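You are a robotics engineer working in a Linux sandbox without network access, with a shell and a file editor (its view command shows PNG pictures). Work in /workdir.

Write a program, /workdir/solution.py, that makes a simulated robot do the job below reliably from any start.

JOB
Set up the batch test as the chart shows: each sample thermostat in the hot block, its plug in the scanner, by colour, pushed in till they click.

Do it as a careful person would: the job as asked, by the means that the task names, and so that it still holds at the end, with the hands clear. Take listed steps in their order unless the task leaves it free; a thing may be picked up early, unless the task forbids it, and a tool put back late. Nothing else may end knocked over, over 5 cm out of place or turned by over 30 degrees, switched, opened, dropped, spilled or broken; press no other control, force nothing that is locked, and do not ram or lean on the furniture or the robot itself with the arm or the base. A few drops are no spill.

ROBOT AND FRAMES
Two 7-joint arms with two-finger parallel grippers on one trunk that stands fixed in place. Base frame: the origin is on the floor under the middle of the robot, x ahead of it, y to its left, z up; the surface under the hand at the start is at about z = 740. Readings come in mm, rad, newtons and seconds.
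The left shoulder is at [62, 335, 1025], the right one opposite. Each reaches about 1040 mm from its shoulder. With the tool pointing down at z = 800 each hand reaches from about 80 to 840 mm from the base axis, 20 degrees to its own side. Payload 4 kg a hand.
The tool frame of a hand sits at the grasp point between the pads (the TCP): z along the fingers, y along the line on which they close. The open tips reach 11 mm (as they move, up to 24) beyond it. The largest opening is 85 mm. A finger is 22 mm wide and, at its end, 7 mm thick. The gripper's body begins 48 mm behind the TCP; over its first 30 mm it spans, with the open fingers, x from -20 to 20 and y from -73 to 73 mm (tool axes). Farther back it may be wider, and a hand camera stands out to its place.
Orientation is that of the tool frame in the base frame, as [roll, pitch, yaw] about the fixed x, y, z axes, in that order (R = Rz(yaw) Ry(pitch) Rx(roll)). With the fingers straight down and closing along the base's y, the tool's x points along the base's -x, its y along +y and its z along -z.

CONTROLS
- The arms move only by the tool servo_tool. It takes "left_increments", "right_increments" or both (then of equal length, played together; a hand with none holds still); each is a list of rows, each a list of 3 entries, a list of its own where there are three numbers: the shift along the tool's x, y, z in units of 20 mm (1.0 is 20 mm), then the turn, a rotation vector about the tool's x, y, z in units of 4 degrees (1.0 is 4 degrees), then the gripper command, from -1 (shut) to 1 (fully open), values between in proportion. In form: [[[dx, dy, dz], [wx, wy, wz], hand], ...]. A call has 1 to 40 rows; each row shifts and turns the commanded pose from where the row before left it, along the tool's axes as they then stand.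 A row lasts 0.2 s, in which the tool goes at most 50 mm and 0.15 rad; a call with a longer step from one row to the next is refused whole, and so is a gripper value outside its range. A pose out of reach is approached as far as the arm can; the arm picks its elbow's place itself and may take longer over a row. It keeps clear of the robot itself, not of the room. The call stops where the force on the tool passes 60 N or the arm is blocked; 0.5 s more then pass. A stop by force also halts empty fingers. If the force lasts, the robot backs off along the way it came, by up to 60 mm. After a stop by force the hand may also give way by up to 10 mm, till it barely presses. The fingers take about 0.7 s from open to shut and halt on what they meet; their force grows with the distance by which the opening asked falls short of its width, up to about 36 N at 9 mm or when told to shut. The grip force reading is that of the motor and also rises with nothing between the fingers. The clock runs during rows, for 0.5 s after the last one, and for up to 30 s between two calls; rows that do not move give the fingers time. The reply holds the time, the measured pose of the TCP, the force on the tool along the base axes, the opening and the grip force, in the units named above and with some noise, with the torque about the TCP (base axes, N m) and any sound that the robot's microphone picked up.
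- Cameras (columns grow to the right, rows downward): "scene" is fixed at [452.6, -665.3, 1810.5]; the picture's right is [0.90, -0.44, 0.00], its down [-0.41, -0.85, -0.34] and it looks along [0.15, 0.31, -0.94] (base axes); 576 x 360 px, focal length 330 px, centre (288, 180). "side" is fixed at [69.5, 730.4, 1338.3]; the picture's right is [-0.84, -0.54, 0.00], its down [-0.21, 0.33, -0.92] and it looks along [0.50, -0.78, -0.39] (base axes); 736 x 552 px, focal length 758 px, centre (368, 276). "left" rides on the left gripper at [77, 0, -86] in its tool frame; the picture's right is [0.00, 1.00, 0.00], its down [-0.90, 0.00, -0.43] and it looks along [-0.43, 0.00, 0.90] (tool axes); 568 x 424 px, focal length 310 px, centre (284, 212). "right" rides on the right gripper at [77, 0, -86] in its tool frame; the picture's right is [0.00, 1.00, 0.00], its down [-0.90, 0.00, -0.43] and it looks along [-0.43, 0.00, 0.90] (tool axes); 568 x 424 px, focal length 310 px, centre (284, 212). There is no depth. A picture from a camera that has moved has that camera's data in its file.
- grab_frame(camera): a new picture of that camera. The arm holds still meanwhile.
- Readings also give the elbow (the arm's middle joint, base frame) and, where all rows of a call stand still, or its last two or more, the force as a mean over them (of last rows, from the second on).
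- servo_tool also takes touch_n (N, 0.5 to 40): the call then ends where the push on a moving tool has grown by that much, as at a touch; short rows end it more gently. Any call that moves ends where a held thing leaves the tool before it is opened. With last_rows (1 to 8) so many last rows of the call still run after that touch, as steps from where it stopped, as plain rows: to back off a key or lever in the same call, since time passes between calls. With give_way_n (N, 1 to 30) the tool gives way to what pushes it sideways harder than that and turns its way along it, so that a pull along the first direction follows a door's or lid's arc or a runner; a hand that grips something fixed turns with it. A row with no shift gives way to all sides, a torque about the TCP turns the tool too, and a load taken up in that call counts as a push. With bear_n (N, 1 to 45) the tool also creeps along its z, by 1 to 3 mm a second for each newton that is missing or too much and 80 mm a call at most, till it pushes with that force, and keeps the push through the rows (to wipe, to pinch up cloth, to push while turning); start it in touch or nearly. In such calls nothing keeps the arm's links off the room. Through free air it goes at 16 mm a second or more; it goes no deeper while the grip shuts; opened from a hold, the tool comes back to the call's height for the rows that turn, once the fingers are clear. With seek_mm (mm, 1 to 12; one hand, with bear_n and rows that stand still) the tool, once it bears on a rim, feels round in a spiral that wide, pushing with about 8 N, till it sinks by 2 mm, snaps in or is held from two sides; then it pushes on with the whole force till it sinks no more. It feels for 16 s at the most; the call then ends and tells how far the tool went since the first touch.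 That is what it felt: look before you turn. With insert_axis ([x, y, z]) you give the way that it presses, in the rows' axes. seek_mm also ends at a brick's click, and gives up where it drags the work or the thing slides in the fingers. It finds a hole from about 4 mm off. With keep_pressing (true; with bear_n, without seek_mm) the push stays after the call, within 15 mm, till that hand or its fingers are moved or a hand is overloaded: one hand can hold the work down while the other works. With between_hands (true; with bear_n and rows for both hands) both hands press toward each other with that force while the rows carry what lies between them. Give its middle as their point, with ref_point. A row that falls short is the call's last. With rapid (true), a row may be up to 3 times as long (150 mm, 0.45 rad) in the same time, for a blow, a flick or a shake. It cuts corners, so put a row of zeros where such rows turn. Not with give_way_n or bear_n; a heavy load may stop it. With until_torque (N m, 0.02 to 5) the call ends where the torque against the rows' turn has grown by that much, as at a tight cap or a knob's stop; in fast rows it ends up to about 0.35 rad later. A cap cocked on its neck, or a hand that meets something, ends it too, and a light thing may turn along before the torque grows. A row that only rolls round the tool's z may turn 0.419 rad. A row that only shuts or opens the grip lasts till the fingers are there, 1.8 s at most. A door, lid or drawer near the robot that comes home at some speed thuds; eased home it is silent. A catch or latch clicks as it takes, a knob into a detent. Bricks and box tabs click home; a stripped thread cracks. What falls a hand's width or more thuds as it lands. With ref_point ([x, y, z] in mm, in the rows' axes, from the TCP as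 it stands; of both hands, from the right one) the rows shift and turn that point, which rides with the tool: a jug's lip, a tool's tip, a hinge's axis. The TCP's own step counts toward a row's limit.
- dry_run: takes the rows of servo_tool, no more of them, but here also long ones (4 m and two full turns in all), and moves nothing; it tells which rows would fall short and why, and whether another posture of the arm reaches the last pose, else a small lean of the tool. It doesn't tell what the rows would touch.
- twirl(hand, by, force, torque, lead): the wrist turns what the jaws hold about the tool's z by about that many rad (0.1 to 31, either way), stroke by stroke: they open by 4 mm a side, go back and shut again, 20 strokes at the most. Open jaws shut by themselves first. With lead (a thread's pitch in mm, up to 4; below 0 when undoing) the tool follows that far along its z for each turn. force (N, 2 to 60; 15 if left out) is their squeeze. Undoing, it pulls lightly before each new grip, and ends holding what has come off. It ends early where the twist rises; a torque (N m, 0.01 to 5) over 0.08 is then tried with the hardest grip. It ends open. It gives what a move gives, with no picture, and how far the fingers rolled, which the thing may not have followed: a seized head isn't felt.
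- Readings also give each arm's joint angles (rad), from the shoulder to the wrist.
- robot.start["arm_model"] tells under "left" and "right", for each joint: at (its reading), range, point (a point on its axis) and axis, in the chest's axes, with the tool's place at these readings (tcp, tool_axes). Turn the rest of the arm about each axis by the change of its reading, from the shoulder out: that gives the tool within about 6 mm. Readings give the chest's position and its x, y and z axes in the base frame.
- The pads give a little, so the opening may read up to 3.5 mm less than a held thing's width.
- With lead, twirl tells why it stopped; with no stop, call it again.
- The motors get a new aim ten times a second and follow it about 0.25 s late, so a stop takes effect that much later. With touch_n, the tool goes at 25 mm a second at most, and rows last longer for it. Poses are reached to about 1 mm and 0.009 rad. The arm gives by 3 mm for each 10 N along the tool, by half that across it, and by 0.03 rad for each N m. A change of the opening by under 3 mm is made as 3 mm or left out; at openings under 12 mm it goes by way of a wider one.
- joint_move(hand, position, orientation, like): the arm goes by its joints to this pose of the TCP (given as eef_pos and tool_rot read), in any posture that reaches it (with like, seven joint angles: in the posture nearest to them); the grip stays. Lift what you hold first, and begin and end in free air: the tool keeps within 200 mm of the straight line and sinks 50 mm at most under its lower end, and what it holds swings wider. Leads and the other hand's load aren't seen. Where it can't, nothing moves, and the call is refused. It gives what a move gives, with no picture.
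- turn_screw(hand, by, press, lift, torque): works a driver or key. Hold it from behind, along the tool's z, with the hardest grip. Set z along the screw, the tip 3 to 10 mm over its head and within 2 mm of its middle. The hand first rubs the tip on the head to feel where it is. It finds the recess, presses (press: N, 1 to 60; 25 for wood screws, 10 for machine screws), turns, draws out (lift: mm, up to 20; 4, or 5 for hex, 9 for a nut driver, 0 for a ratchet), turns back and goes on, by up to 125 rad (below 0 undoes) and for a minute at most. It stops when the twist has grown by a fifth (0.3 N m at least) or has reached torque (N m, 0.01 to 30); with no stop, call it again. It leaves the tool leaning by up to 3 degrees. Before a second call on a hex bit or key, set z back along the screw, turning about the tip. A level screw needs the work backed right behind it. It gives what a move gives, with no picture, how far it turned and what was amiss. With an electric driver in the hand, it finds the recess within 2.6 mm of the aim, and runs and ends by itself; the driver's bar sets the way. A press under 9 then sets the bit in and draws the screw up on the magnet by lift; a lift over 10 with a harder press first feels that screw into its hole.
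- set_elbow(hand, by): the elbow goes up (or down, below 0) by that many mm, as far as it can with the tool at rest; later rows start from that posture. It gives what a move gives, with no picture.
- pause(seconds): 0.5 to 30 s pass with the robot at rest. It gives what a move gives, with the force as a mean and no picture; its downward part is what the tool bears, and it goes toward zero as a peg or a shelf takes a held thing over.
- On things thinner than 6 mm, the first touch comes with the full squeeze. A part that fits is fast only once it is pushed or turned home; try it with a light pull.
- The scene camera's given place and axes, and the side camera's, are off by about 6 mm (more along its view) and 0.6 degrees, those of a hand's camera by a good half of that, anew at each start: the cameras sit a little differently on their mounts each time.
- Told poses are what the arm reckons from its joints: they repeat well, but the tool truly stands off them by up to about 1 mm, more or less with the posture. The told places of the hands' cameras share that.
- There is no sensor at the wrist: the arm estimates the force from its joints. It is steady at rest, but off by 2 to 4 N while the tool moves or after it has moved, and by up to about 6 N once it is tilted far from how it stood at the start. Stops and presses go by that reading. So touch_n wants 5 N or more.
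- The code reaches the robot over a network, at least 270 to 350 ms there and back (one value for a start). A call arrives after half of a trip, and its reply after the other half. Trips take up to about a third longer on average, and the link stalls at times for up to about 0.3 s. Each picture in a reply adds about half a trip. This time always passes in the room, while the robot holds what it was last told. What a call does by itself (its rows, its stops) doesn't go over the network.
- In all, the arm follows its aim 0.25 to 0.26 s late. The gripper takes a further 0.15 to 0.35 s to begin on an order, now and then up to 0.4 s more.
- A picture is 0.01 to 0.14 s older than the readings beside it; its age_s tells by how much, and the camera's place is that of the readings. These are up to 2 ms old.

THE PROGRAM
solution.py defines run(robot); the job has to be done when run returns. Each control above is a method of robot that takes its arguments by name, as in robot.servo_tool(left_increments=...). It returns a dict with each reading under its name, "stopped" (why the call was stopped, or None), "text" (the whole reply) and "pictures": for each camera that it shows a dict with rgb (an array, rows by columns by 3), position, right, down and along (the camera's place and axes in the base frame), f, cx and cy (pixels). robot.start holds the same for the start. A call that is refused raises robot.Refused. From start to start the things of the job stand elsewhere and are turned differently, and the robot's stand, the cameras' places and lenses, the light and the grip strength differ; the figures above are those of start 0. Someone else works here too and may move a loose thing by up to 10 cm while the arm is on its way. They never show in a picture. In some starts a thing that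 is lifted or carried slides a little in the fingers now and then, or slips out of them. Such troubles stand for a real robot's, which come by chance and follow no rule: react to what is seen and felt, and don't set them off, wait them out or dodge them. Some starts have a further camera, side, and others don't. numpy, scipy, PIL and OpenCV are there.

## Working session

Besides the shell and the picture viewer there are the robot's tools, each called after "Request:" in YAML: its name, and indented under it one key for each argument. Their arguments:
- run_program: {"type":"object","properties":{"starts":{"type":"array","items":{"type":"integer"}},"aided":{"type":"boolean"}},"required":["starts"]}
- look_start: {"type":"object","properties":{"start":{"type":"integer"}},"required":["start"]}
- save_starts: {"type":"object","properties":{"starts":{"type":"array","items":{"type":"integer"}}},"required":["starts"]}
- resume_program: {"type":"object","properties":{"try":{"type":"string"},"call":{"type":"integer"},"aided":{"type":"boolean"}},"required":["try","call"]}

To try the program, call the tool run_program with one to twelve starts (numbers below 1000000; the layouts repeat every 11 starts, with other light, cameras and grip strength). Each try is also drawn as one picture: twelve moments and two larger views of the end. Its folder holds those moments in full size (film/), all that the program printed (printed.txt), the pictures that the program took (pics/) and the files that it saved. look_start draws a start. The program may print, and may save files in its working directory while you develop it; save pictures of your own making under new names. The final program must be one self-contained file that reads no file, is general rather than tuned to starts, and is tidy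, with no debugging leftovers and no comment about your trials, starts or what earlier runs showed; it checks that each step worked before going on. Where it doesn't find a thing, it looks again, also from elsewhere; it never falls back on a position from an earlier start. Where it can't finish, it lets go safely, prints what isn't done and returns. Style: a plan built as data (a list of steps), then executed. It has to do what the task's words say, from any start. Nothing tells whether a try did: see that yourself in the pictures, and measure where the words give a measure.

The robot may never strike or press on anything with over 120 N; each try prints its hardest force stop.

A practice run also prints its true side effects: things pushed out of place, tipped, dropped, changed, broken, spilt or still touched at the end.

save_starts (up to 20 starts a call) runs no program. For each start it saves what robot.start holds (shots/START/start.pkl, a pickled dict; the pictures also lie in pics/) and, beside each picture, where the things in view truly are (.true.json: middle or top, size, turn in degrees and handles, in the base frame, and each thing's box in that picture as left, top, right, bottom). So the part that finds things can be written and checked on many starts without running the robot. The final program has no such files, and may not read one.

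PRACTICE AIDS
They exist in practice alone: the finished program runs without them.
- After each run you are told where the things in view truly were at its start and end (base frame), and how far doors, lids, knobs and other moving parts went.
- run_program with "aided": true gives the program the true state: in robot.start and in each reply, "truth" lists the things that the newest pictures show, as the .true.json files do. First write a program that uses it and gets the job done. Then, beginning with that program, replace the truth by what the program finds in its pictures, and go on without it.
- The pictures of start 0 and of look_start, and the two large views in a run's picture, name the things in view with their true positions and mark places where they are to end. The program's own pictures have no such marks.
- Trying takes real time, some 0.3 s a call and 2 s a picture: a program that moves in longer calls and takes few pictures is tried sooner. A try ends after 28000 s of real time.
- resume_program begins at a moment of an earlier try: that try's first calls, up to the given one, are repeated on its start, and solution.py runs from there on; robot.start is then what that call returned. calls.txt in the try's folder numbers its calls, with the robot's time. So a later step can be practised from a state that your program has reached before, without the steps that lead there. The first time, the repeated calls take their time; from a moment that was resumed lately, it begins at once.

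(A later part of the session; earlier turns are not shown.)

```bash
cd /workdir && sed -n 860,1270p solution.py
```

```text
            if -self.pose[2, 2] * max(abs(np.cos(roll)), abs(np.sin(roll) * np.sin(bend))) > 0.62:
                self.read(self.robot.set_elbow(hand=self.hand, by=-25))

    def ask_opening(self, opening):
        """Set the opening for the moves to come."""
        self.grip = float(np.clip(2 * opening / FULL_OPENING - 1, -1, 1))

    def set_opening(self, opening):
        self.ask_opening(opening)
        self.move(self.aim, loaded=True)

    def picture(self):
        reply = self.read(self.robot.grab_frame(camera=self.hand))
        return Picture(reply["pictures"][self.hand], self.pose, self.opening)


# ----------------------------------------------------------------------------- what is known of the bench

HOVER = 85.0               # height of the last look above a grasp
CARRY_HEIGHTS = (62.0, 130.0)
SHIFT_HEIGHT = 18.0
SLIDING_PRESS = 2.5        # fingers that aim this far under an end's top press on it with a few newtons
APPROACH_GAP = 7.0         # between a nose and the panel before it is pushed in
SLACK_SPAN = 320.0         # a cord whose two boots are nearer together than this hangs slack
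PATIENCE = 11.0            # the highest cost of a grip that is tried before the end is brought to a better place
# Ways to a better place (held by the body, pressed from above, pulled by the cord), with how unsure each one is.
DETOURS = {"shift": 0.0, "slide": 1.5, "draw": 2.0}

# The fingers shut at tool, from opening to width; what they then hold has the frame held.
Grip = namedtuple("Grip", "cost tool opening width held")
# That frame is led through poses, after which the lead is expected to lie along chain.
Route = namedtuple("Route", "cost poses chain")
# The action is "take_home", or one of DETOURS.
Move = namedtuple("Move", "action hand name grip route")
# A cord of this colour meets a lead after a share of its length, and lies on top of it or not.
Crossing = namedtuple("Crossing", "share colour on_top")


def block_distance(points, low, high):
    """Distance of each point from a block that lies along the axes."""
    return np.linalg.norm(np.maximum(np.maximum(np.subtract(low, points), np.subtract(points, high)), 0), axis=-1)


def end_outline(kind):
    """Points on the body, nose and boot of an end."""
    shape = SHAPES[kind]
    body = corners(np.linspace(-shape.length, 0, 6), np.linspace(-0.5, 0.5, 4) * shape.width,
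                   np.array([-0.3, 0.5]) * shape.height)
    nose = corners((shape.nose / 2, shape.nose), np.array([-1, 0, 1]) * (8 if kind == "thermostat" else 2), (2,))
    return np.vstack([body, nose, corners((-shape.length - 4, -shape.length - 8), (-2, 2), (2,))])


OUTLINES = {kind: end_outline(kind) for kind in KINDS}


def fingers_at(pose, front, bottom, tilt, width):
    """The tool's pose with the fingers shut to a width about a level frame's x axis.

    Their foremost corners lie at x = front, their lowest ones at z = bottom."""
    rotation = hand_down(yaw_of(pose), tilt)
    tips = apply(pose, (front - 11 * np.cos(tilt), 0, bottom + 11 * np.sin(tilt)))
    return frame(tips - tip_reach(width) * rotation[:, 2], rotation)


def carried(grip, poses):
    """The tool's poses that bring what it holds to these poses."""
    return [pose @ inverse(grip.held) @ grip.tool for pose in poses]


class Bench:
    """Where the boxes, the ends and the cords were last seen."""

    def __init__(self, hot_block):
        self.panels = both_panels(hot_block)
        self.ends, self.plugged, self.courses = {}, set(), {}
        self.lost = {}                                         # where the ends were that a later picture did not show
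        self.beneath = {name: set() for name in NAMES}         # the cords that an end is known to lie on top of
        self.cells = np.where(np.vectorize(off_boxes)(PLAN_VIEW) == PLAN_VIEW, UNSEEN, BARE)

    def place(self, point, z=0.0, yaw=0.0):
        """A level frame at a point of the plan view."""
        return self.panels["thermostat"] @ level_frame(point.real, point.imag, z, yaw)

    def point(self, pose, ahead=0.0):
        """A frame's origin, or a point on its x axis, in the plan view."""
        return complex(*apply(inverse(self.panels["thermostat"]) @ pose, (ahead, 0, 0))[:2])

    def heading(self, pose):
        return yaw_of(inverse(self.panels["thermostat"]) @ pose)

    def socket(self, name):
        return socket_frame(self.panels[name[1]], name[1], name[0])

    def pose_of(self, name):
        """Where an end is, or None if that is not known."""
        return self.socket(name) if name in self.plugged else self.ends[name].pose if name in self.ends else None

    def note(self, picture):
        """Take in a picture; returns the loose ends that it shows well, by name."""
        solids = [box_corners(self.panels[kind], kind, 1.0) for kind in KINDS]
        solids += [end_corners(self.socket(name), name[1]) for name in self.plugged]
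        scene = Scene(picture, self.panels["thermostat"], solids)
        found = scene.find_ends([name for name in NAMES if name not in self.plugged])
        found = {name: end for name, end in found.items()
                 if self.room(end.pose[None, :3, 3]) > 0 and inland(self.point(end.pose, -10)) > -20}
        for name, end in list(self.ends.items()):
            if scene.shows(end_corners(end.pose, name[1]), picture.focal, 5):
                self.lose(name)
        plain = {name: end for name, end in found.items() if scene.shows(end_top(end.pose, name[1]), picture.focal, 20)}
        for name, end in found.items():
            if end.score + 0.25 * (name in plain) > self.ends.get(name, end._replace(score=0)).score:
                self.ends[name] = end
        for name, end in plain.items():
            self.beneath[name] = {colour for colour in COLOURS if not scene.lies_over(colour, end)}
        seen, cells = scene.cords([*found.values(), *self.ends.values()])
        self.cells[seen] = cells[seen]
        self.cells[(cells == BARE) & (inland(PLAN_VIEW) < 0)] = UNSEEN
        self.courses.clear()
        return plain

    def lose(self, name):
        if name in self.ends:
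            self.lost[name] = self.point(self.ends.pop(name).pose)

    def foresee(self, name, chain):
        """Take a lead to lie along a chain that begins at the named end, until a picture tells better."""
        index = COLOURS.index(name[0])
        self.cells[self.cells == index] = BARE
        self.cells.flat[cell_at(evenly(chain[2:-2], 600))] = index
        for colours in self.beneath.values():
            colours.discard(name[0])
        for one, points in ((name, chain), (partner(name), chain[::-1])):
            pose = self.pose_of(one)
            if one not in self.plugged and (pose is None or abs(self.point(pose) - points[0]) > 10):
                self.ends[one], self.beneath[one] = self.end_along(one, points), set(COLOURS)
        self.courses.clear()

    def end_along(self, name, chain):
        """The end that a chain begins with, as a guess."""
        return End(name, self.place(chain[0], SHAPES[name[1]].height / 2, np.angle(chain[0] - chain[2])), 0.0)

    def course(self, name):
        """A lead's chain from the named end on."""
        if name not in self.courses:
            first, last = sorted((name, partner(name)), key=lambda one: (one not in self.plugged, one not in self.ends))
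            start, goal = self.pose_of(first), self.pose_of(last)
            path = follow_cord(self.cells, name[0], self.point(start, -BOOT - 3),
                               None if goal is None else self.point(goal, -BOOT - 3),
                               [self.point(pose) for pose in (start, goal) if pose is not None])
            cord = ndimage.uniform_filter1d(path, 5, mode="nearest")
            if goal is None and inland(cord[-1]) < 10 < inland(cord[0]):         # the rest hangs over the edge
                cord = cord[:np.flatnonzero(inland(cord) > 10)[-1] + 1]
                rest = max(LINK * (LINKS - 5) - length_of(cord), 10)
                cord = np.append(cord, cord[-1] - rest * (1 if cord[-1].real < BENCH_FRONT + 15 else 1j))
            cord = evenly(cord, LINKS - 4)
            front = cord[-1] + BOOT * np.exp(1j * np.angle(cord[-1] - cord[-3])) if goal is None else self.point(goal)
            head, tail = evenly([self.point(start), cord[0]], 3)[:2], evenly([cord[-1], front], 3)[1:]
            chain = np.concatenate([head, cord, tail])
            self.courses[first], self.courses[last] = chain, chain[::-1]
        return self.courses[name]

    def crossings(self, name, colours):
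        """Where cords of these colours meet a lead.  Of two that cross, the lower one is seen cut in two."""
        line, found = evenly(self.course(name), 140), []
        for colour in set(colours) - {name[0]}:
            gaps = distances(line, self.cords([colour]))
            for k in np.flatnonzero((gaps < 4) & (gaps == ndimage.minimum_filter1d(gaps, 7)) & (inland(line) > 5)):
                row, column = np.unravel_index(cell_at(line[k]), PLAN_VIEW.shape)
                cells = self.cells[row - 8:row + 9, column - 8:column + 9]
                own, other = (cells == COLOURS.index(one) for one in (name[0], colour))
                if other.sum() > 12:
                    found.append(Crossing(k / len(line), colour, len(blobs(own, 4)) > len(blobs(other, 4))))
        return found

    def loose(self, but):
        """The colours of the leads that have a loose end, but for one."""
        return {name[0] for name in self.ends} - {but}

    def cords(self, colours):
        """The points of the plan view that have a cord of one of these colours on them."""
        return PLAN_VIEW[np.isin(self.cells, [COLOURS.index(colour) for colour in colours])]

    def middles(self, colour):
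        """The middles of the loose ends that are not of this colour."""
        return np.array([self.point(end.pose, -8) for name, end in self.ends.items() if name[0] != colour])

    def room(self, points):
        """How far the nearest of these points is from a box, the chart or an end that is plugged in."""
        least = np.inf
        for kind, box in BOXES.items():
            local = apply(inverse(self.panels[kind]), points)
            extent = (0, -box.half_width, 0), (box.depth, box.half_width, BOX_HEIGHT)
            least = min(least, block_distance(local, *extent).min())
            low = local[(local[:, 2] < BOX_HEIGHT) & (local[:, 0] > -70)]
            for name in self.plugged if len(low) else ():
                if name[1] == kind:
                    y, half = socket_frame(np.eye(4), kind, name[0])[1, 3], SHAPES[kind].width / 2
                    extent = (-BOOT - 2, y - half, 35), (0, y + half, SOCKET_HEIGHT + 6)
                    least = min(least, block_distance(low, *extent).min())
        local = apply(inverse(self.panels["thermostat"]), points)
        local[:, 0] -= 0.45 * np.maximum(local[:, 2] - 100, 0)
        return min(least, block_distance(local, (125, -375, 0), (500, 95, 380)).min())

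    def hand_room(self, tools, opening):
        """The least room of the hand in these poses."""
        return min(self.room(apply(tool, hand_points(round(opening)))) for tool in tools)

    def in_sight(self, tool, points):
        """Whether nothing fixed stands between the camera of a hand and these points."""
        camera = apply(tool, CAMERA_MOUNT)
        return self.room(np.vstack([points + (camera - points) * share for share in np.linspace(0.05, 1, 30)])) > 1.5


# ----------------------------------------------------------------------------- choosing moves

class Planner(Bench):
    """Works out how to take each end, which way to carry it, and what that would do to the others."""

    def things_near(self, point, name, by_cord):
        """Points, with weights, on the cords and loose ends round a point, but for what is to be gripped."""
        parts = [(apply(end.pose, OUTLINES[other[1]]), 2.0) for other, end in self.ends.items()
                 if (other != name or by_cord) and abs(self.point(end.pose) - point) < 90]
        for colour in set(COLOURS) - {name[0] if by_cord else None}:
            cord = self.cords([colour])
            cord = cord[np.abs(cord - point) < 70]
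            heights = np.full(len(cord), 3.2)
            for other in self.plugged:         # a cord sinks to the bench only some way from its socket
                if other[0] == colour:
                    away = np.abs(cord - self.point(self.socket(other), -BOOT))
                    heights = np.maximum(heights, SOCKET_HEIGHT - 0.4 * away)
            parts.append((apply(self.panels["thermostat"], np.column_stack([cord.real, cord.imag, heights])), 0.25))
        weights = np.concatenate([np.full(len(points), weight) for points, weight in parts])
        return np.vstack([points for points, _ in parts]), weights

    @staticmethod
    def clutter(things, grip):
        """How much of these things the fingers would meet as they come down and shut."""
        points, weights = things
        x, y, z = apply(inverse(grip.tool), points).T
        depth = tip_reach(grip.opening) - z
        lean = np.maximum(depth, 0) * np.hypot(*grip.tool[:2, 2]) / -grip.tool[2, 2]
        return weights[(x > -12.5) & (x < 12.5 + lean) & (depth > -0.6)
                       & (np.abs(y) > grip.width / 2 - 2) & (np.abs(y) < grip.opening / 2 + 11 + 0.4 * depth)].sum()

    def ranked(self, grips, things):
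        """Those of some grips that keep the hand off the boxes, with the clutter added to their cost, best first."""
        grips = [grip._replace(cost=grip.cost + self.clutter(things, grip)) for grip in grips
                 if self.hand_room([grip.tool], grip.opening) > 4]
        return sorted(grips, key=lambda grip: grip.cost)

    def covering(self, end):
        """The colours of the cords that may lie over an end.  Its own one does, where it comes by from a socket."""
        found = set()
        if partner(end.name) in self.plugged:
            line = evenly(self.course(end.name), 140)
            found |= {end.name[0]} if nearest(line[:17], line[40:]) < 15 else set()
        for colour in set(COLOURS) - {end.name[0]} - self.beneath[end.name]:
            local = (self.cords([colour]) - self.point(end.pose, -13)) * np.exp(-1j * self.heading(end.pose))
            sides = local.imag[(np.abs(local.real) < 16) & (np.abs(local.imag) < 18)]
            if min(np.sum(sides > 6), np.sum(sides < -6)) > 3:
                found.add(colour)
        return found

    def pinning(self, name):
        """The colours of the loose leads that lie on what would be lifted with an end."""
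        share = 1.0 if partner(name) in self.plugged else 0.6
        line, loose = evenly(self.course(name), 140)[:int(140 * share)], self.loose(name[0])
        found = {one.colour for one in self.crossings(name, loose) if one.on_top and one.share < share}
        found |= {other[0] for other, end in self.ends.items()
                  if nearest(self.point(end.pose, -10), line) < 9 and name[0] not in self.covering(end)}
        return (found | self.covering(self.ends[name]) if name in self.ends else found) & loose

    def grips(self, end):
        """Ways to take an end across its body, from behind, so that it can be plugged in."""
        shape, covered, options = SHAPES[end.name[1]], bool(self.covering(end)), []
        swings = (0, 20, -20, 40, -40) if end.name[1] == "plug" else (0, 20, -20)      # a wide body turns less well
        for swing, tilt, gap in itertools.product(swings, range(15, 50, 5), (7, 4)):
            held = end.pose @ skewed(np.radians(swing))
            opening = 2 * (np.abs(apply(inverse(held) @ end.pose, OUTLINES[end.name[1]])[:, 1]).max() + gap)
            for rise in (0.8, 4.0) if tilt <= 25 and not swing else (0.8,):        # the higher grip clears other cords
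                tool = fingers_at(held, -3, rise - shape.height / 2, np.radians(tilt), shape.width)
                cost = abs(tilt - 20) / 5 + (swing != 0) * (3 + abs(swing) / 8) + (7 - gap) / 2 + (rise > 1) * 1.5
                if swing == 0 or tilt <= 35:
                    options.append(Grip(cost + 12 * covered, tool, opening, shape.width, held))
        return self.ranked(options, self.things_near(self.point(end.pose), end.name, False))

    def shifting_grips(self, end):
        """Ways to take an end only to move it: across from either side, or from its nose to its back."""
        shape, options = SHAPES[end.name[1]], []
        for (x, swing), tilt, gap in itertools.product(((0, 0), (-shape.length, np.pi)), (12, 25, 35, 45, 55), (7, 4)):
            side = end.pose @ level_frame(x, 0, 0, swing)
            tool = fingers_at(side, -3, 0.8 - shape.height / 2, np.radians(tilt), shape.width)
            options.append(Grip(tilt / 25 + (7 - gap) / 2, tool, shape.width + 2 * gap, shape.width, end.pose))
        length = shape.nose + shape.length
        for side, (tilt, front) in itertools.product((1, -1), ((12, 9), (12, 4), (25, 8), (35, 9), (0, 17))):
            middle = end.pose @ level_frame(shape.nose - length / 2, 0, 0, side * np.pi / 2)
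            tool = fingers_at(middle, front, 0.8 - shape.height / 2, np.radians(tilt), length)
            options.append(Grip(tilt / 25 + abs(9 - front) / 10, tool, length + 16, length, end.pose))
        return self.ranked(options, self.things_near(self.point(end.pose), end.name, False))

    def sliding_grips(self, end, beside=0):
        """Ways to set the shut fingers on top of an end, or beside its top; that needs little room."""
        tips, options = corners((-11, 11), (-7.5, 7.5), (tip_reach(0),)), []
        top = apply(end.pose, (-10, beside, SHAPES[end.name[1]].height / 2 - (1.5 if beside else SLIDING_PRESS)))
        leans = (0, 0), (0, 9), (15, 0), (30, 0), (45, 0)
        for (tilt, aside), yaw, spin in itertools.product(leans, range(0, 360, 45), (0, 90, -90)):
            lean = self.place(0j, 0, np.radians(yaw))
            rotation = hand_down(yaw_of(lean), np.radians(tilt)) @ rot(2, np.radians(spin))
            lowest = tips[tips @ rotation[2] < (tips @ rotation[2]).min() + 0.5].mean(0)
            tool = frame(top + aside * lean[:3, 0] - rotation @ lowest, rotation)
            cost = tilt / 8 + aside / 12 + abs(spin) / 200 + abs(self.heading(tool)) / 4
            options.append(Grip(cost, tool, 0, 0, end.pose))
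        return self.ranked(options, self.things_near(self.point(end.pose), end.name, bool(beside)))

    def pinches(self, name, chain, link):
        """Ways to pinch a lead's cord at a point of its chain."""
        along, options = np.angle(chain[link - 1] - chain[link + 1]), []
        for swing, flip, tilt in itertools.product((0, 25, -25, 50, -50), (0, 180), (10, 25, 40)):
            held = self.place(chain[link], 0, along + np.radians(swing + flip))
            cost = abs(swing) / 20 + tilt / 25 + abs(self.heading(held)) / 2
            options.append(Grip(cost, fingers_at(held, 17, -1.5, np.radians(tilt), 0), 24 + abs(swing) / 5, 0, held))
        return self.ranked(options, self.things_near(chain[link], name, True))

    def crowding(self, colour, chain):
        """How ill the end that a chain begins with would lie for being taken, from 0 upward."""
        middle = (chain[0] + chain[1]) / 2
        return (3 * ramp(self.room(self.place(middle, 10)[None, :3, 3]), 85, 15) ** 2 + max(60 - inland(middle), 0) / 20
                + ramp(nearest(middle, self.middles(colour)), 55, 25) + 0.7 * ramp(nearest(middle, chain[6:]), 35, 12)
                + ramp(nearest(middle, self.cords(set(COLOURS) - {colour})), 40, 12))

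    def disturbance(self, colour, shapes, heights):
        """How much a part of a lead that is dragged through these shapes would upset the loose things."""
        moving = np.abs(np.diff(shapes, axis=0)) > 3
        grounded = np.arange(shapes.shape[1]) * LINK >= 1.2 * np.reshape(heights, (-1, 1))
        swept = shapes[1:][moving & grounded]
        cost = sum(ramp(nearest(middle, swept), 18, 8) + ramp(nearest(middle, shapes[-1]), 32, 12)
                   for middle in self.middles(colour))
        trail = shapes[1:, -1][moving[:, -1]]
        return (cost + ramp(nearest(trail, self.middles(colour)), 35, 15)
                + 0.7 * ramp(nearest(trail, self.cords(set(COLOURS) - {colour})), 14, 4))

    def route(self, name, poses):
        """What comes of leading a loose end through these poses, to rest at the last one."""
        colour, start, chain = name[0], self.ends[name].pose, self.course(name)
        way, anchored = between([start] + poses, 15, 0.4), partner(name) in self.plugged
        shapes = drag(chain[2:], [self.point(step, -BOOT) for step in way], anchored)
        cost = self.disturbance(colour, shapes, [step[2, 3] - start[2, 3] for step in way])
        after = np.concatenate([[self.point(poses[-1]), self.point(poses[-1], -BOOT / 2)], shapes[-1]])
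        if anchored:
            anchor = apply(self.socket(partner(name)), (-BOOT, 0, 0))
            spans = [np.linalg.norm(apply(step, (-BOOT, 0, 0)) - anchor) for step in way]
            return Route(cost + (max(spans + [SLACK_SPAN]) - max(spans[0], SLACK_SPAN)) / 8, poses, after)
        trailed = abs(after[-1] - chain[-1])
        cost += 0.7 * ramp(nearest(after[-1], after[:-7]), 32, 12)
        cost += ramp(trailed, 10, 40) * (0.3 + self.crowding(colour, after[::-1])) + trailed / 300
        return Route(cost, poses, after)

    def reaches(self, hand, grip, poses):
        """Whether a hand can come down for a grip and lead what it holds through these poses."""
        return in_reach(hand, [shifted(grip.tool, (0, 0, HOVER + 40)), grip.tool] + carried(grip, poses))

    def can_take(self, hands, grip):
        return any(self.reaches(hand, grip, []) for hand in hands)

    # ------------------------------------------------------------------ taking an end home

    def ways_home(self, name, pose):
        """Ways of an end from the bench, along a lane in front of the boxes, into its socket, as (cost, poses)."""
        start, yaw, socket = self.point(pose), self.heading(pose), self.socket(name)
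        goal, middle = self.point(socket), -BOX_SPACING / 2
        outward = 20 * np.sign(start.imag - middle) * (abs(start.imag - middle) > 270)
        lanes = (-120, -75, -170) if abs(start.imag - goal.imag) > 150 else (-70, -110)
        for lane, height in itertools.product(lanes, CARRY_HEIGHTS):
            poses = [self.place(start, CARRY_HEIGHTS[0], yaw)]
            if start.real > -60 or abs(start.imag - goal.imag) > 150:
                aside = complex(lane, start.imag + (outward if start.real > -40 else 0.35 * (goal - start).imag))
                poses += [self.place((3 * start + aside) / 4, height, yaw), self.place(aside, height, yaw)]
            poses += [self.place(goal + lane, height), self.place(goal - 50, CARRY_HEIGHTS[0]), socket]
            doubles_back = start.real > 0          # low over its own cord, it would throw a loop in it
            yield 0.05 * lanes.index(lane) + 0.2 * (doubles_back != (height > CARRY_HEIGHTS[0])), poses

    def routes_home(self, name):
        """The routes home of a loose end, the one that does least harm first."""
        routes = [(cost, self.route(name, poses)) for cost, poses in self.ways_home(name, self.ends[name].pose)]
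        return sorted((route._replace(cost=route.cost + cost) for cost, route in routes), key=lambda route: route.cost)

    def move_home(self, name, hands):
        """The best way to carry a loose end to its socket, or None."""
        end, beyond = self.ends[name], self.socket(name) @ frame((12, 0, 0))
        options = itertools.product([] if end.on_edge else self.grips(end), self.routes_home(name), hands)
        for grip, route, hand in sorted(options, key=lambda o: o[0].cost + 6 * o[1].cost + 2 * hands.index(o[2])):
            if self.reaches(hand, grip, route.poses + [beyond]):
                return Move("take_home", hand, name, grip, route)
        return None

    def within_grasp(self, end, hands):
        """Whether a hand could take an end square from where it lies, and bring it home."""
        for hand, tilt, (_, poses) in itertools.product(hands, (15, 25, 35), self.ways_home(end.name, end.pose)):
            grip = Grip(0, fingers_at(end.pose, -3, -4, np.radians(tilt), 18), 32, 18, end.pose)
            if self.hand_room([grip.tool], grip.opening) > 12 and self.reaches(hand, grip, poses):
                return True
        return False

    # ------------------------------------------------------------------ bringing an end to a better place

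    def best_feasible(self, action, name, hands, options):
        """The best of these (route, grips) that a hand can do; one that leaves the end out of grasp counts as poor."""
        def rated(route):
            if self.within_grasp(self.end_along(name, route.chain), hands):
                return route
            return route._replace(cost=route.cost + 6 + abs(route.chain[0] - complex(-120, -BOX_SPACING / 2)) / 50)
```

```bash
cd /workdir && sed -n 1270,1640p solution.py
```

```text
            return route._replace(cost=route.cost + 6 + abs(route.chain[0] - complex(-120, -BOX_SPACING / 2)) / 50)

        options = [(rated(route), grips) for route, grips in sorted(options, key=lambda option: option[0].cost)[:120]]
        for route, grips in sorted(options, key=lambda option: option[0].cost):
            for grip, hand in itertools.product(grips, hands):
                if (self.reaches(hand, grip, route.poses)
                        and self.hand_room(between(carried(grip, route.poses), 30, 0.3), grip.opening) > 4):
                    return Move(action, hand, name, grip, route)
        return None

    def move_by_body(self, action, name, hands):
        """The best way to shift or slide an end to where a hand can take it properly, or None."""
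        end, chain, lifted = self.ends[name], self.course(name), action == "shift"
        grips = self.shifting_grips(end) if lifted else self.sliding_grips(end)
        grips = [grip for grip in grips if grip.cost < 12 and self.can_take(hands, grip)][:12]
        if not grips or (end.on_edge and not lifted) or self.covering(end):
            return None
        start, z, routes = self.point(end.pose, -PIVOT), SHAPES[name[1]].height / 2 + 2.5 * lifted, []
        turns = (0, 35, -35) if lifted else (0,)
        for distance, direction, turn in itertools.product((30, 55, 80, 110), range(0, 360, 30), turns):
            goal = start + distance * np.exp(1j * np.radians(direction))
            down = self.place(goal, z, self.heading(end.pose) + np.radians(turn)) @ frame((PIVOT, 0, 0))
            if inland(goal) > 30 and self.room(end_corners(down, name[1])) > 20:
                above = [shifted(pose, (0, 0, SHIFT_HEIGHT * lifted)) for pose in (end.pose, down)]
                route = self.route(name, above + [down])
                after = route.chain
                slack = max(abs(chain[2] - chain[8]) - abs(after[2] - chain[8]), 0)          # it would lie in a loop
                kink = abs(np.angle((after[0] - after[2]) / (after[2] - after[6])))
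                cost = distance / 100 + slack / 40 + kink / 2 + 1.5 * self.crowding(name[0], after) + 4 * end.on_edge
                if not lifted:
                    cost += 3 * ramp(nearest(evenly([start, goal], 9)[1:], self.cords(set(COLOURS) - {name[0]})), 16, 6)
                routes.append(route._replace(cost=route.cost + cost))
        return self.best_feasible(action, name, hands, [(route, grips) for route in routes])

    def move_to_topple(self, name, hands):
        """The best way to brush an end that stands on its edge over with the shut fingers, or None."""
        end, options = self.ends[name], []
        for side in (1, -1) if end.on_edge else ():
            route = self.route(name, [end.pose @ frame((0, side * y, 0)) for y in (0, 32, 32)])
            grips = [grip for grip in self.sliding_grips(end, -20 * side) if grip.cost < 12][:20]
            if grips:
                cost = route.cost + self.crowding(name[0], route.chain) + grips[0].cost / 3
                options.append((route._replace(cost=cost), grips))
        return self.best_feasible("slide", name, hands, options)

    def pulls(self, name, grip, link):
        """Routes for a pinched link of a lead's chain that let the named end trail to a free place."""
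        colour, chain, anchored = name[0], self.course(name), partner(name) in self.plugged
        across = {crossing.colour for crossing in self.crossings(name, COLOURS) if crossing.on_top}
        tether = length_of(chain[link:-2]) - 15 if anchored else np.inf
        for x, y in itertools.product((-70, -105, -140, -175), range(-200, 201, 50)):
            goal = complex(x, chain[link].imag + y)
            way = evenly([chain[link], goal], int(abs(goal - chain[link]) / 15) + 2)[1:]
            ahead, behind = drag(chain[link::-1], way, False), drag(chain[link:], way, anchored)
            after = np.concatenate([ahead[-1, ::-1], behind[-1, 1:]])
            on_bench = inland(goal) > 50 and goal.imag < 440
            if on_bench and abs(after[0] - chain[0]) > 35 and abs(goal - chain[-3]) < tether:
                cost = len(way) / 25 + link / 20 + abs(np.angle(after[0] - after[2])) / 4
                cost += 1.5 * self.crowding(colour, after)
                cost += self.disturbance(colour, ahead, 0) + self.disturbance(colour, behind, 0)
                cost += ramp(abs(after[-1] - chain[-1]), 10, 40) * self.crowding(colour, after[::-1])
                cost += sum((6 if other in across else 0.5) * ramp(nearest(way, self.cords([other])), 25, 12)
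                            for other in set(COLOURS) - {colour})
                turn = wrap(2 * (np.angle(after[link - 3] - goal) - self.heading(grip.held))) / 2    # along the cord
                yaw = self.heading(grip.held) + np.clip(turn, -0.8, 0.8)
                poses = [shifted(grip.held, (0, 0, SHIFT_HEIGHT)), self.place(goal, SHIFT_HEIGHT, yaw),
                         self.place(way[-2:][0], 3, yaw)]
                yield Route(cost, poses, after)

    def hauls(self, name, grip, link):
        """Routes for a link pinched at the bench's edge: up till the hanging end has come over, then down sideways."""
        chain, yaw = self.course(name), self.heading(grip.held)
        top, free = chain[min(link + 14, LINKS - 2)], length_of(chain[:link + 1]) + 25
        inward, height = np.exp(1j * np.angle(top - chain[link])), np.sqrt(max(free ** 2 - 140 ** 2, 60 ** 2))
        for side in (1, -1):
            goal = top - (80 + 0.5j * side * height) * inward
            after = np.append(evenly([top - 140 * inward, goal], link + 1), evenly([goal, chain[-1]], LINKS - link)[1:])
            stops = (chain[link + 2], 50), (top, height), (goal, 18), (goal, 3)
            cost = self.crowding(name[0], after) + ramp(nearest(goal, self.middles(name[0])), 80, 30)
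            yield Route(cost, [self.place(point, z, yaw) for point, z in stops], after)

    def move_by_cord(self, name, hands):
        """The best way to draw an end by its cord to where a hand can take it, or None."""
        chain, cord, options = self.course(name), self.cords([name[0]]), []
        hangs, edge = inland(chain[0]) < -20, np.argmax(inland(chain) > 15)
        for link in range(edge, min(edge + 3, LINKS - 8)) if hangs else range(4, LINKS - 8):
            strays = cord[distances(cord, evenly(chain[link - 4:link + 5], 60)) > 7]
            looped = np.sum(np.abs(strays - chain[link]) < 32) > 5          # a loop would catch a finger
            if inland(chain[link]) > 15 and nearest(chain[link], cord) < 3 and not looped:
                grip = next((grip for grip in self.pinches(name, chain, link) if self.can_take(hands, grip)), None)
                if grip is not None and grip.cost < 8:
                    options += [(route, [grip]) for route in (self.hauls if hangs else self.pulls)(name, grip, link)]
        return self.best_feasible("draw", name, hands, options)

    # ------------------------------------------------------------------ what to do next

    def next_move(self, name, hands, tried):
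        """The move for an end, given the actions tried on it so far: home if it lies well, else to a better place."""
        if name not in self.ends:
            return None if self.pose_of(partner(name)) is None else self.move_by_cord(name, hands)
        home = self.move_home(name, hands)
        patience = max(PATIENCE + 5 * sum(map(tried.count, DETOURS)) - 12 * tried.count("take_home"), 4)
        if home is not None and home.grip.cost <= patience:
            return home
        detours = [self.move_by_body("shift", name, hands), self.move_by_body("slide", name, hands),
                   self.move_to_topple(name, hands), self.move_by_cord(name, hands)]
        return min(filter(None, detours), default=home,
                   key=lambda move: (DETOURS[move.action] + 1.5 * tried.count(move.action)
                                     + move.route.cost + move.grip.cost / 3))

    def untimeliness(self, colour):
        """How ill it suits to take up a lead while the other loose ones lie where they do."""
        names = [name for name in self.ends if name[0] == colour]
        if not names:
            return 20.0
        chain, pins = self.course(names[0]), set().union(*map(self.pinning, names))
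        sockets = np.array([self.point(self.socket((colour, kind))) for kind in KINDS])
        sag = np.subtract.outer(sockets, (20, 45, 70))         # where its cord will hang
        overhung = sum(ramp(nearest(middle, sag), 75, 25) for middle in self.middles(colour))
        in_front = np.mean((chain.real < 0) & (np.abs(chain.imag + BOX_SPACING / 2) < BOX_SPACING))
        remote = nearest(-0.5j * BOX_SPACING, chain) / 300         # the near ones lie in the way of the far ones
        return 3 * len(pins) + overhung - 8 * in_front + remote + min(self.routes_home(name)[0].cost for name in names)

    def awkwardness(self, name, hands):
        """How ill it suits to begin a lead with this end."""
        if name not in self.ends:
            return -1.0            # it has to be hauled in while the other end is still free
        home = self.move_home(name, hands)
        return self.routes_home(name)[0].cost + (1.5 if home is None else min(home.grip.cost, 20) / 20)


# ----------------------------------------------------------------------------- doing the job

FLYING_ROOM = (150, 0)     # an empty hand travels this high above the bench and this far before the panels
SWINGING_ROOMS = ((250, 130), (200, 130), (250, 40))        # a move by the joints swings wide and needs more
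CLEAR_HEIGHT = 215.0       # no plugged cord reaches a hand that is this high
SURVEY_SPOTS = (-110 - 20j, -110 - 300j, -70 - 530j, 90 - 530j, -70 + 240j, 90 + 250j)
ANY_SIDE = (0, 0.6, -0.6, 1.2, -1.2)
PUSH_LIMIT = 48.0
STUCK_FORCE = 21.0         # an end that has not clicked at this push may sit askew, and is rocked
ROCKING = [size * np.array(lean) for size in (0.08, 0.12)                       # pitch and yaw
           for lean in ((-1, 0), (1, 0), (0, 0), (0, 1), (0, -1), (0, 0))]
RIM_FORCE = 12.0           # a nose that has not entered at this push stands on the socket's rim
# How a nose is tried: aside, higher, pitch and yaw.  An end that has slid in the fingers hangs lower.
PECKS = ((0, 0.3, 0, 0), (0, 2.3, 0, 0), (0, 4.5, 0, 0), (-2, 0.5, 0, 0), (2, 0.5, 0, 0), (0, -1.8, 0, 0),
         (0, 1.5, -0.11, 0), (0, 4.5, -0.14, 0), (-1, 0.3, 0, -0.1), (1, 0.3, 0, 0.1), (0, -1, 0.1, 0),
         (0, 6.5, 0, 0), (-2, 3.5, 0, 0), (2, 3.5, 0, 0), (-4, 1, 0, 0), (4, 1, 0, 0))
SNAG_FORCE = 13.0          # a cord that holds a carried end back by this much has caught on something
SEATED = -1.4              # an end that stands farther out of its socket than this is not home


def view_of(target, distance, heading, tilt):
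    """The tool's pose from which its camera sees a place just ahead of the fingers."""
    rotation = hand_down(heading, tilt)
    sight = rotation @ rot(1, 0.15) @ CAMERA_LOOK
    return frame(target - distance * sight - rotation @ CAMERA_MOUNT, rotation)


def leaning(pivot, pitch, yaw):
    """The change of a pose when it is turned about a level frame's origin."""
    return pivot @ frame(rotation=rot(2, yaw) @ rot(1, pitch)) @ inverse(pivot)


def parking_place(hand):
    side = 1 if hand == "left" else -1
    return frame((330, side * 600, 1060), hand_down(side * 0.4, 0))


class Job:
    """The actions that the plan is made of."""

    def __init__(self, robot):
        self.robot, self.bench = robot, None
        self.arms = {hand: Arm(robot, hand) for hand in HANDS}
        self.mounts = {hand: np.zeros(6) for hand in HANDS}
        self.views, self.calibrated, self.parked, self.working = [], set(), set(), "right"
        self.tried = {name: [] for name in NAMES}
        self.begun, self.clicked, self.done = set(), set(), set()
        self.next_lead, self.waits = None, dict.fromkeys(COLOURS, 0)

    # ------------------------------------------------------------------ getting about

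    def hands(self):
        """Both hands, the one at work first."""
        return sorted(HANDS, key=lambda hand: hand != self.working)

    def travel(self, hand, pose):
        """Bring an empty hand to a pose, over the top of everything, with the other one out of the way."""
        for other in HANDS:
            if other != hand:
                self.park(other)
        self.parked.discard(hand)
        self.working = hand
        self.fly(self.arms[hand], pose)
        return self.arms[hand]

    def way_up(self, pose, height, distance):
        """From a pose straight up to a height above the bench, then back to a distance before the panels."""
        high = shifted(pose, (0, 0, max(0, BENCH_HEIGHT + height - pose[2, 3])))
        return [high, shifted(high, -max(0, self.bench.point(pose).real + distance) * self.bench.panels["plug"][:3, 0])]

    def fly(self, arm, pose):
        arm.ask_opening(FULL_OPENING)
        way = [arm.aim, pose]
        far = np.linalg.norm(pose[:2, 3] - arm.aim[:2, 3]) > 60
        if far or self.bench.hand_room(between(way, 20, 0.2), FULL_OPENING) < 5:
            way[1:1] = self.way_up(arm.aim, *FLYING_ROOM) + self.way_up(pose, *FLYING_ROOM)[::-1]
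        if not arm.can_follow(way[1:]) or arm.move(*way[1:]):
            if np.linalg.norm(arm.force) > 10:
                self.get_clear(arm)
            self.swing_over(arm, pose)

    def swing_over(self, arm, pose):
        """Get to a pose in a fresh posture, which is taken up in the open air."""
        arm.move(*self.way_up(arm.aim, *SWINGING_ROOMS[0]))
        ways = (self.way_up(pose, *room)[::-1] for room in SWINGING_ROOMS + (FLYING_ROOM,))
        way = next((way for way in ways if in_reach(arm.hand, way)), self.way_up(pose, *FLYING_ROOM)[:1])
        arm.swing_to(way[0])
        stopped = arm.move(*way[1:], pose)
        if stopped:
            raise Trouble(f"the {arm.hand} hand did not get to its place: {stopped}")

    def get_clear(self, arm):
        """Raise an empty hand by touch.  A cord that hangs on it is given slack, so that it drops off."""
        for opening in (FULL_OPENING, 10, FULL_OPENING, 10):
            if np.linalg.norm(arm.force) > 7:
                slack = [shifted(arm.aim, reach * arm.force / np.linalg.norm(arm.force)) for reach in (75, 50, 25, 0)]
                arm.move(next(pose for pose in slack if pose is slack[-1] or pose[2, 3] > BENCH_HEIGHT + 55
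                              and self.bench.hand_room([pose], FULL_OPENING) > 8), step=15)
                arm.set_opening(opening)
            stopped = arm.move(self.way_up(arm.aim, CLEAR_HEIGHT, 0)[0], step=10, touch_n=8)
            if not stopped and np.linalg.norm(arm.force) < 9:
                return
        raise Trouble(f"a cord hangs on the {arm.hand} hand")

    def park(self, hand):
        if hand not in self.parked:
            if self.bench is None:
                self.arms[hand].swing_to(parking_place(hand))
            else:
                self.fly(self.arms[hand], parking_place(hand))
            self.parked.add(hand)

    def stand_clear(self):
        for hand in HANDS:
            self.park(hand)

    # ------------------------------------------------------------------ looking

    def find_boxes(self):
        """Place the boxes roughly from whichever cameras show them, then closely with a hand's camera."""
        self.stand_clear()
        cameras = self.robot.start["pictures"]
        pictures = [Picture(data) for data in cameras.values()]
        pictures += [Picture(self.robot.grab_frame(camera=camera)["pictures"][camera])
                     for camera in cameras if camera not in HANDS]
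        for _, hot_block in guess_station(pictures):
            self.bench, self.views = Planner(hot_block), []
            try:
                self.calibrate(min(HANDS, key=lambda hand: from_shoulder(hand, self.bench.panels["plug"][:3, 3])))
                return
            except Trouble:
                self.stand_clear()
        raise Trouble("the hot block and the scanner are not to be seen")

    def calibrate(self, hand):
        """Measure the boxes' places, and how the hand's camera sits, from several sides."""
        if hand in self.calibrated:
            return
        bench = self.bench
        kinds = sorted(KINDS, key=lambda kind: from_shoulder(hand, bench.panels[kind][:3, 3]))
        for kind in kinds[:1] if self.calibrated else kinds:
            panel = bench.panels[kind]
            for swing, tilts in ((55, (30, 45)), (20, (55, 45)), (-20, (55, 45)), (-55, (30, 45)), (0, (15, 25, 35))):
                poses = [view_of(apply(panel, (0, y, 80)), 200, yaw_of(panel) + np.radians(swing), np.radians(tilt))
                         for y in (0, 50, -50) for tilt in tilts]
                pose = next((pose for pose in poses if in_reach(hand, [pose])), None)
                if pose is not None and (kind == kinds[0] or abs(swing) == 20):
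                    self.views.append((hand, self.travel(hand, pose).picture()))
        panels, mounts = bench.panels, self.mounts
        for search in (16, 6, 3):
            panels, mounts, marks, misfit = adjust_station(self.views, panels, mounts, search)
        if misfit > 0.8 or min(marks.values()) < 8:
            raise Trouble("the labels of the boxes are not where they were expected")
        bench.panels, self.mounts = panels, mounts
        self.calibrated.add(hand)

    def picture_from(self, hand, pose):
        self.calibrate(hand)
        return self.travel(hand, pose).picture().correct(self.mounts[hand])

    def picture_of(self, target, distance, swings, tilts, hands=None):
        """A picture of a place by the first of these hands that can get a clear sight of it, or None."""
        heading = yaw_of(self.bench.panels["thermostat"])
        hands = hands or sorted(HANDS, key=lambda hand: from_shoulder(hand, target) - 150 * (hand == self.working))
        for hand, tilt, swing in itertools.product(hands, tilts, swings):
            pose = view_of(target, distance, heading + swing, np.radians(tilt))
            if (in_reach(hand, [pose]) and self.bench.hand_room([pose], FULL_OPENING) > 15
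                    and self.bench.in_sight(pose, target)):
                return self.picture_from(hand, pose)
        return None

    def look_at(self, point, distance, swings=ANY_SIDE, hands=None):
        """Look down on a point of the plan view; returns the loose ends that are seen well."""
        picture = self.picture_of(self.bench.place(point)[:3, 3], distance, swings, (20, 30, 10, 40, 50), hands)
        return self.bench.note(picture) if picture else {}

    def survey(self):
        """Map the leads."""
        for spot in SURVEY_SPOTS:
            self.look_at(spot, 300)

    def search(self, name):
        """Look for a loose end from several sides where it was last seen and where its cord leads, then all over."""
        bench = self.bench
        for swings in (ANY_SIDE, (1.0, 1.5), (-1.0, -1.5)):
            if name not in bench.ends and name in bench.lost:
                self.look_at(bench.lost[name], 250, swings)
            if name not in bench.ends and bench.pose_of(partner(name)) is not None:
                chain = bench.course(name)
                tip = off_boxes(next((point for point in chain[1:] if inland(point) > 0), chain[-1]))
                self.look_at(tip + 10 * np.exp(1j * np.angle(tip - complex(500, -BOX_SPACING / 2))), 250, swings)
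        bench.lost.pop(name, None)
        for spot in SURVEY_SPOTS:
            if name not in bench.ends:
                self.look_at(spot, 280)

    def examine(self, name):
        """Look closely wherever a lead comes near another loose one."""
        line = evenly(self.bench.course(name), 60)
        near = line[(distances(line, self.bench.cords(self.bench.loose(name[0]))) < 22) & (inland(line) > 5)]
        while len(near):
            spot = near[np.abs(near - near[0]) < 70].mean()
            self.look_at(spot - 15, 200)
            near = near[np.abs(near - spot) > 70]

    def depths(self, kind, colours, swings=(0, 0.25, -0.25)):
        """How far the ends of these colours stand out of their sockets (below 0); None for an empty socket."""
        sockets = {colour: self.bench.socket((colour, kind)) for colour in colours}
        target = np.mean([apply(socket, (-15, 0, 12)) for socket in sockets.values()], axis=0)
        picture = self.picture_of(target, 185, swings, (30, 25, 35, 40))
        if picture is None:
            raise Trouble(f"no hand can look at the {BOXES[kind].name}")
        marks, pixels = find_marks(picture, self.bench.panels[kind], kind, 5)
        if len(marks) > 2:         # the labels show by how much the hand truly stands off its reading
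            picture.centre += np.median(pixels - picture.project(apply(self.bench.panels[kind], marks)), axis=0)
        self.bench.note(picture)
        scene = Scene(picture, self.bench.panels["thermostat"])
        depths = {colour: scene.depth_in_socket((colour, kind), socket) for colour, socket in sockets.items()}
        return depths

    def depth(self, name):
        """The same for one end; a bad result is checked from another side."""
        for swings in ((0, 0.25, -0.25), (0.4, -0.4, 0)):
            depth = self.depths(name[1], name[:1], swings)[name[0]]
            if depth is not None and depth > SEATED:
                break
        return depth

    # ------------------------------------------------------------------ handling a lead

    def confirm(self, move, fussy):
        """Look closely at what a move is to grip.  Returns the move brought up to date, or None if it does not fit."""
        bench, name, grip, by_cord = self.bench, move.name, move.grip, move.action == "draw"
        hover, was, point = shifted(grip.tool, (0, 0, HOVER)), bench.ends.get(name), bench.point(grip.held)
        clutter = bench.clutter(bench.things_near(point, name, by_cord), grip)
        target = apply(grip.held, corners((-8, 8), (-8, 8), (2,))) if by_cord else end_corners(was.pose, name[1])
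        if bench.in_sight(hover, target):
            seen = bench.note(self.picture_from(move.hand, hover))
        else:
            seen = self.look_at(bench.point(grip.held, -10), 200, ANY_SIDE + (1.8, -1.8), [move.hand])
```

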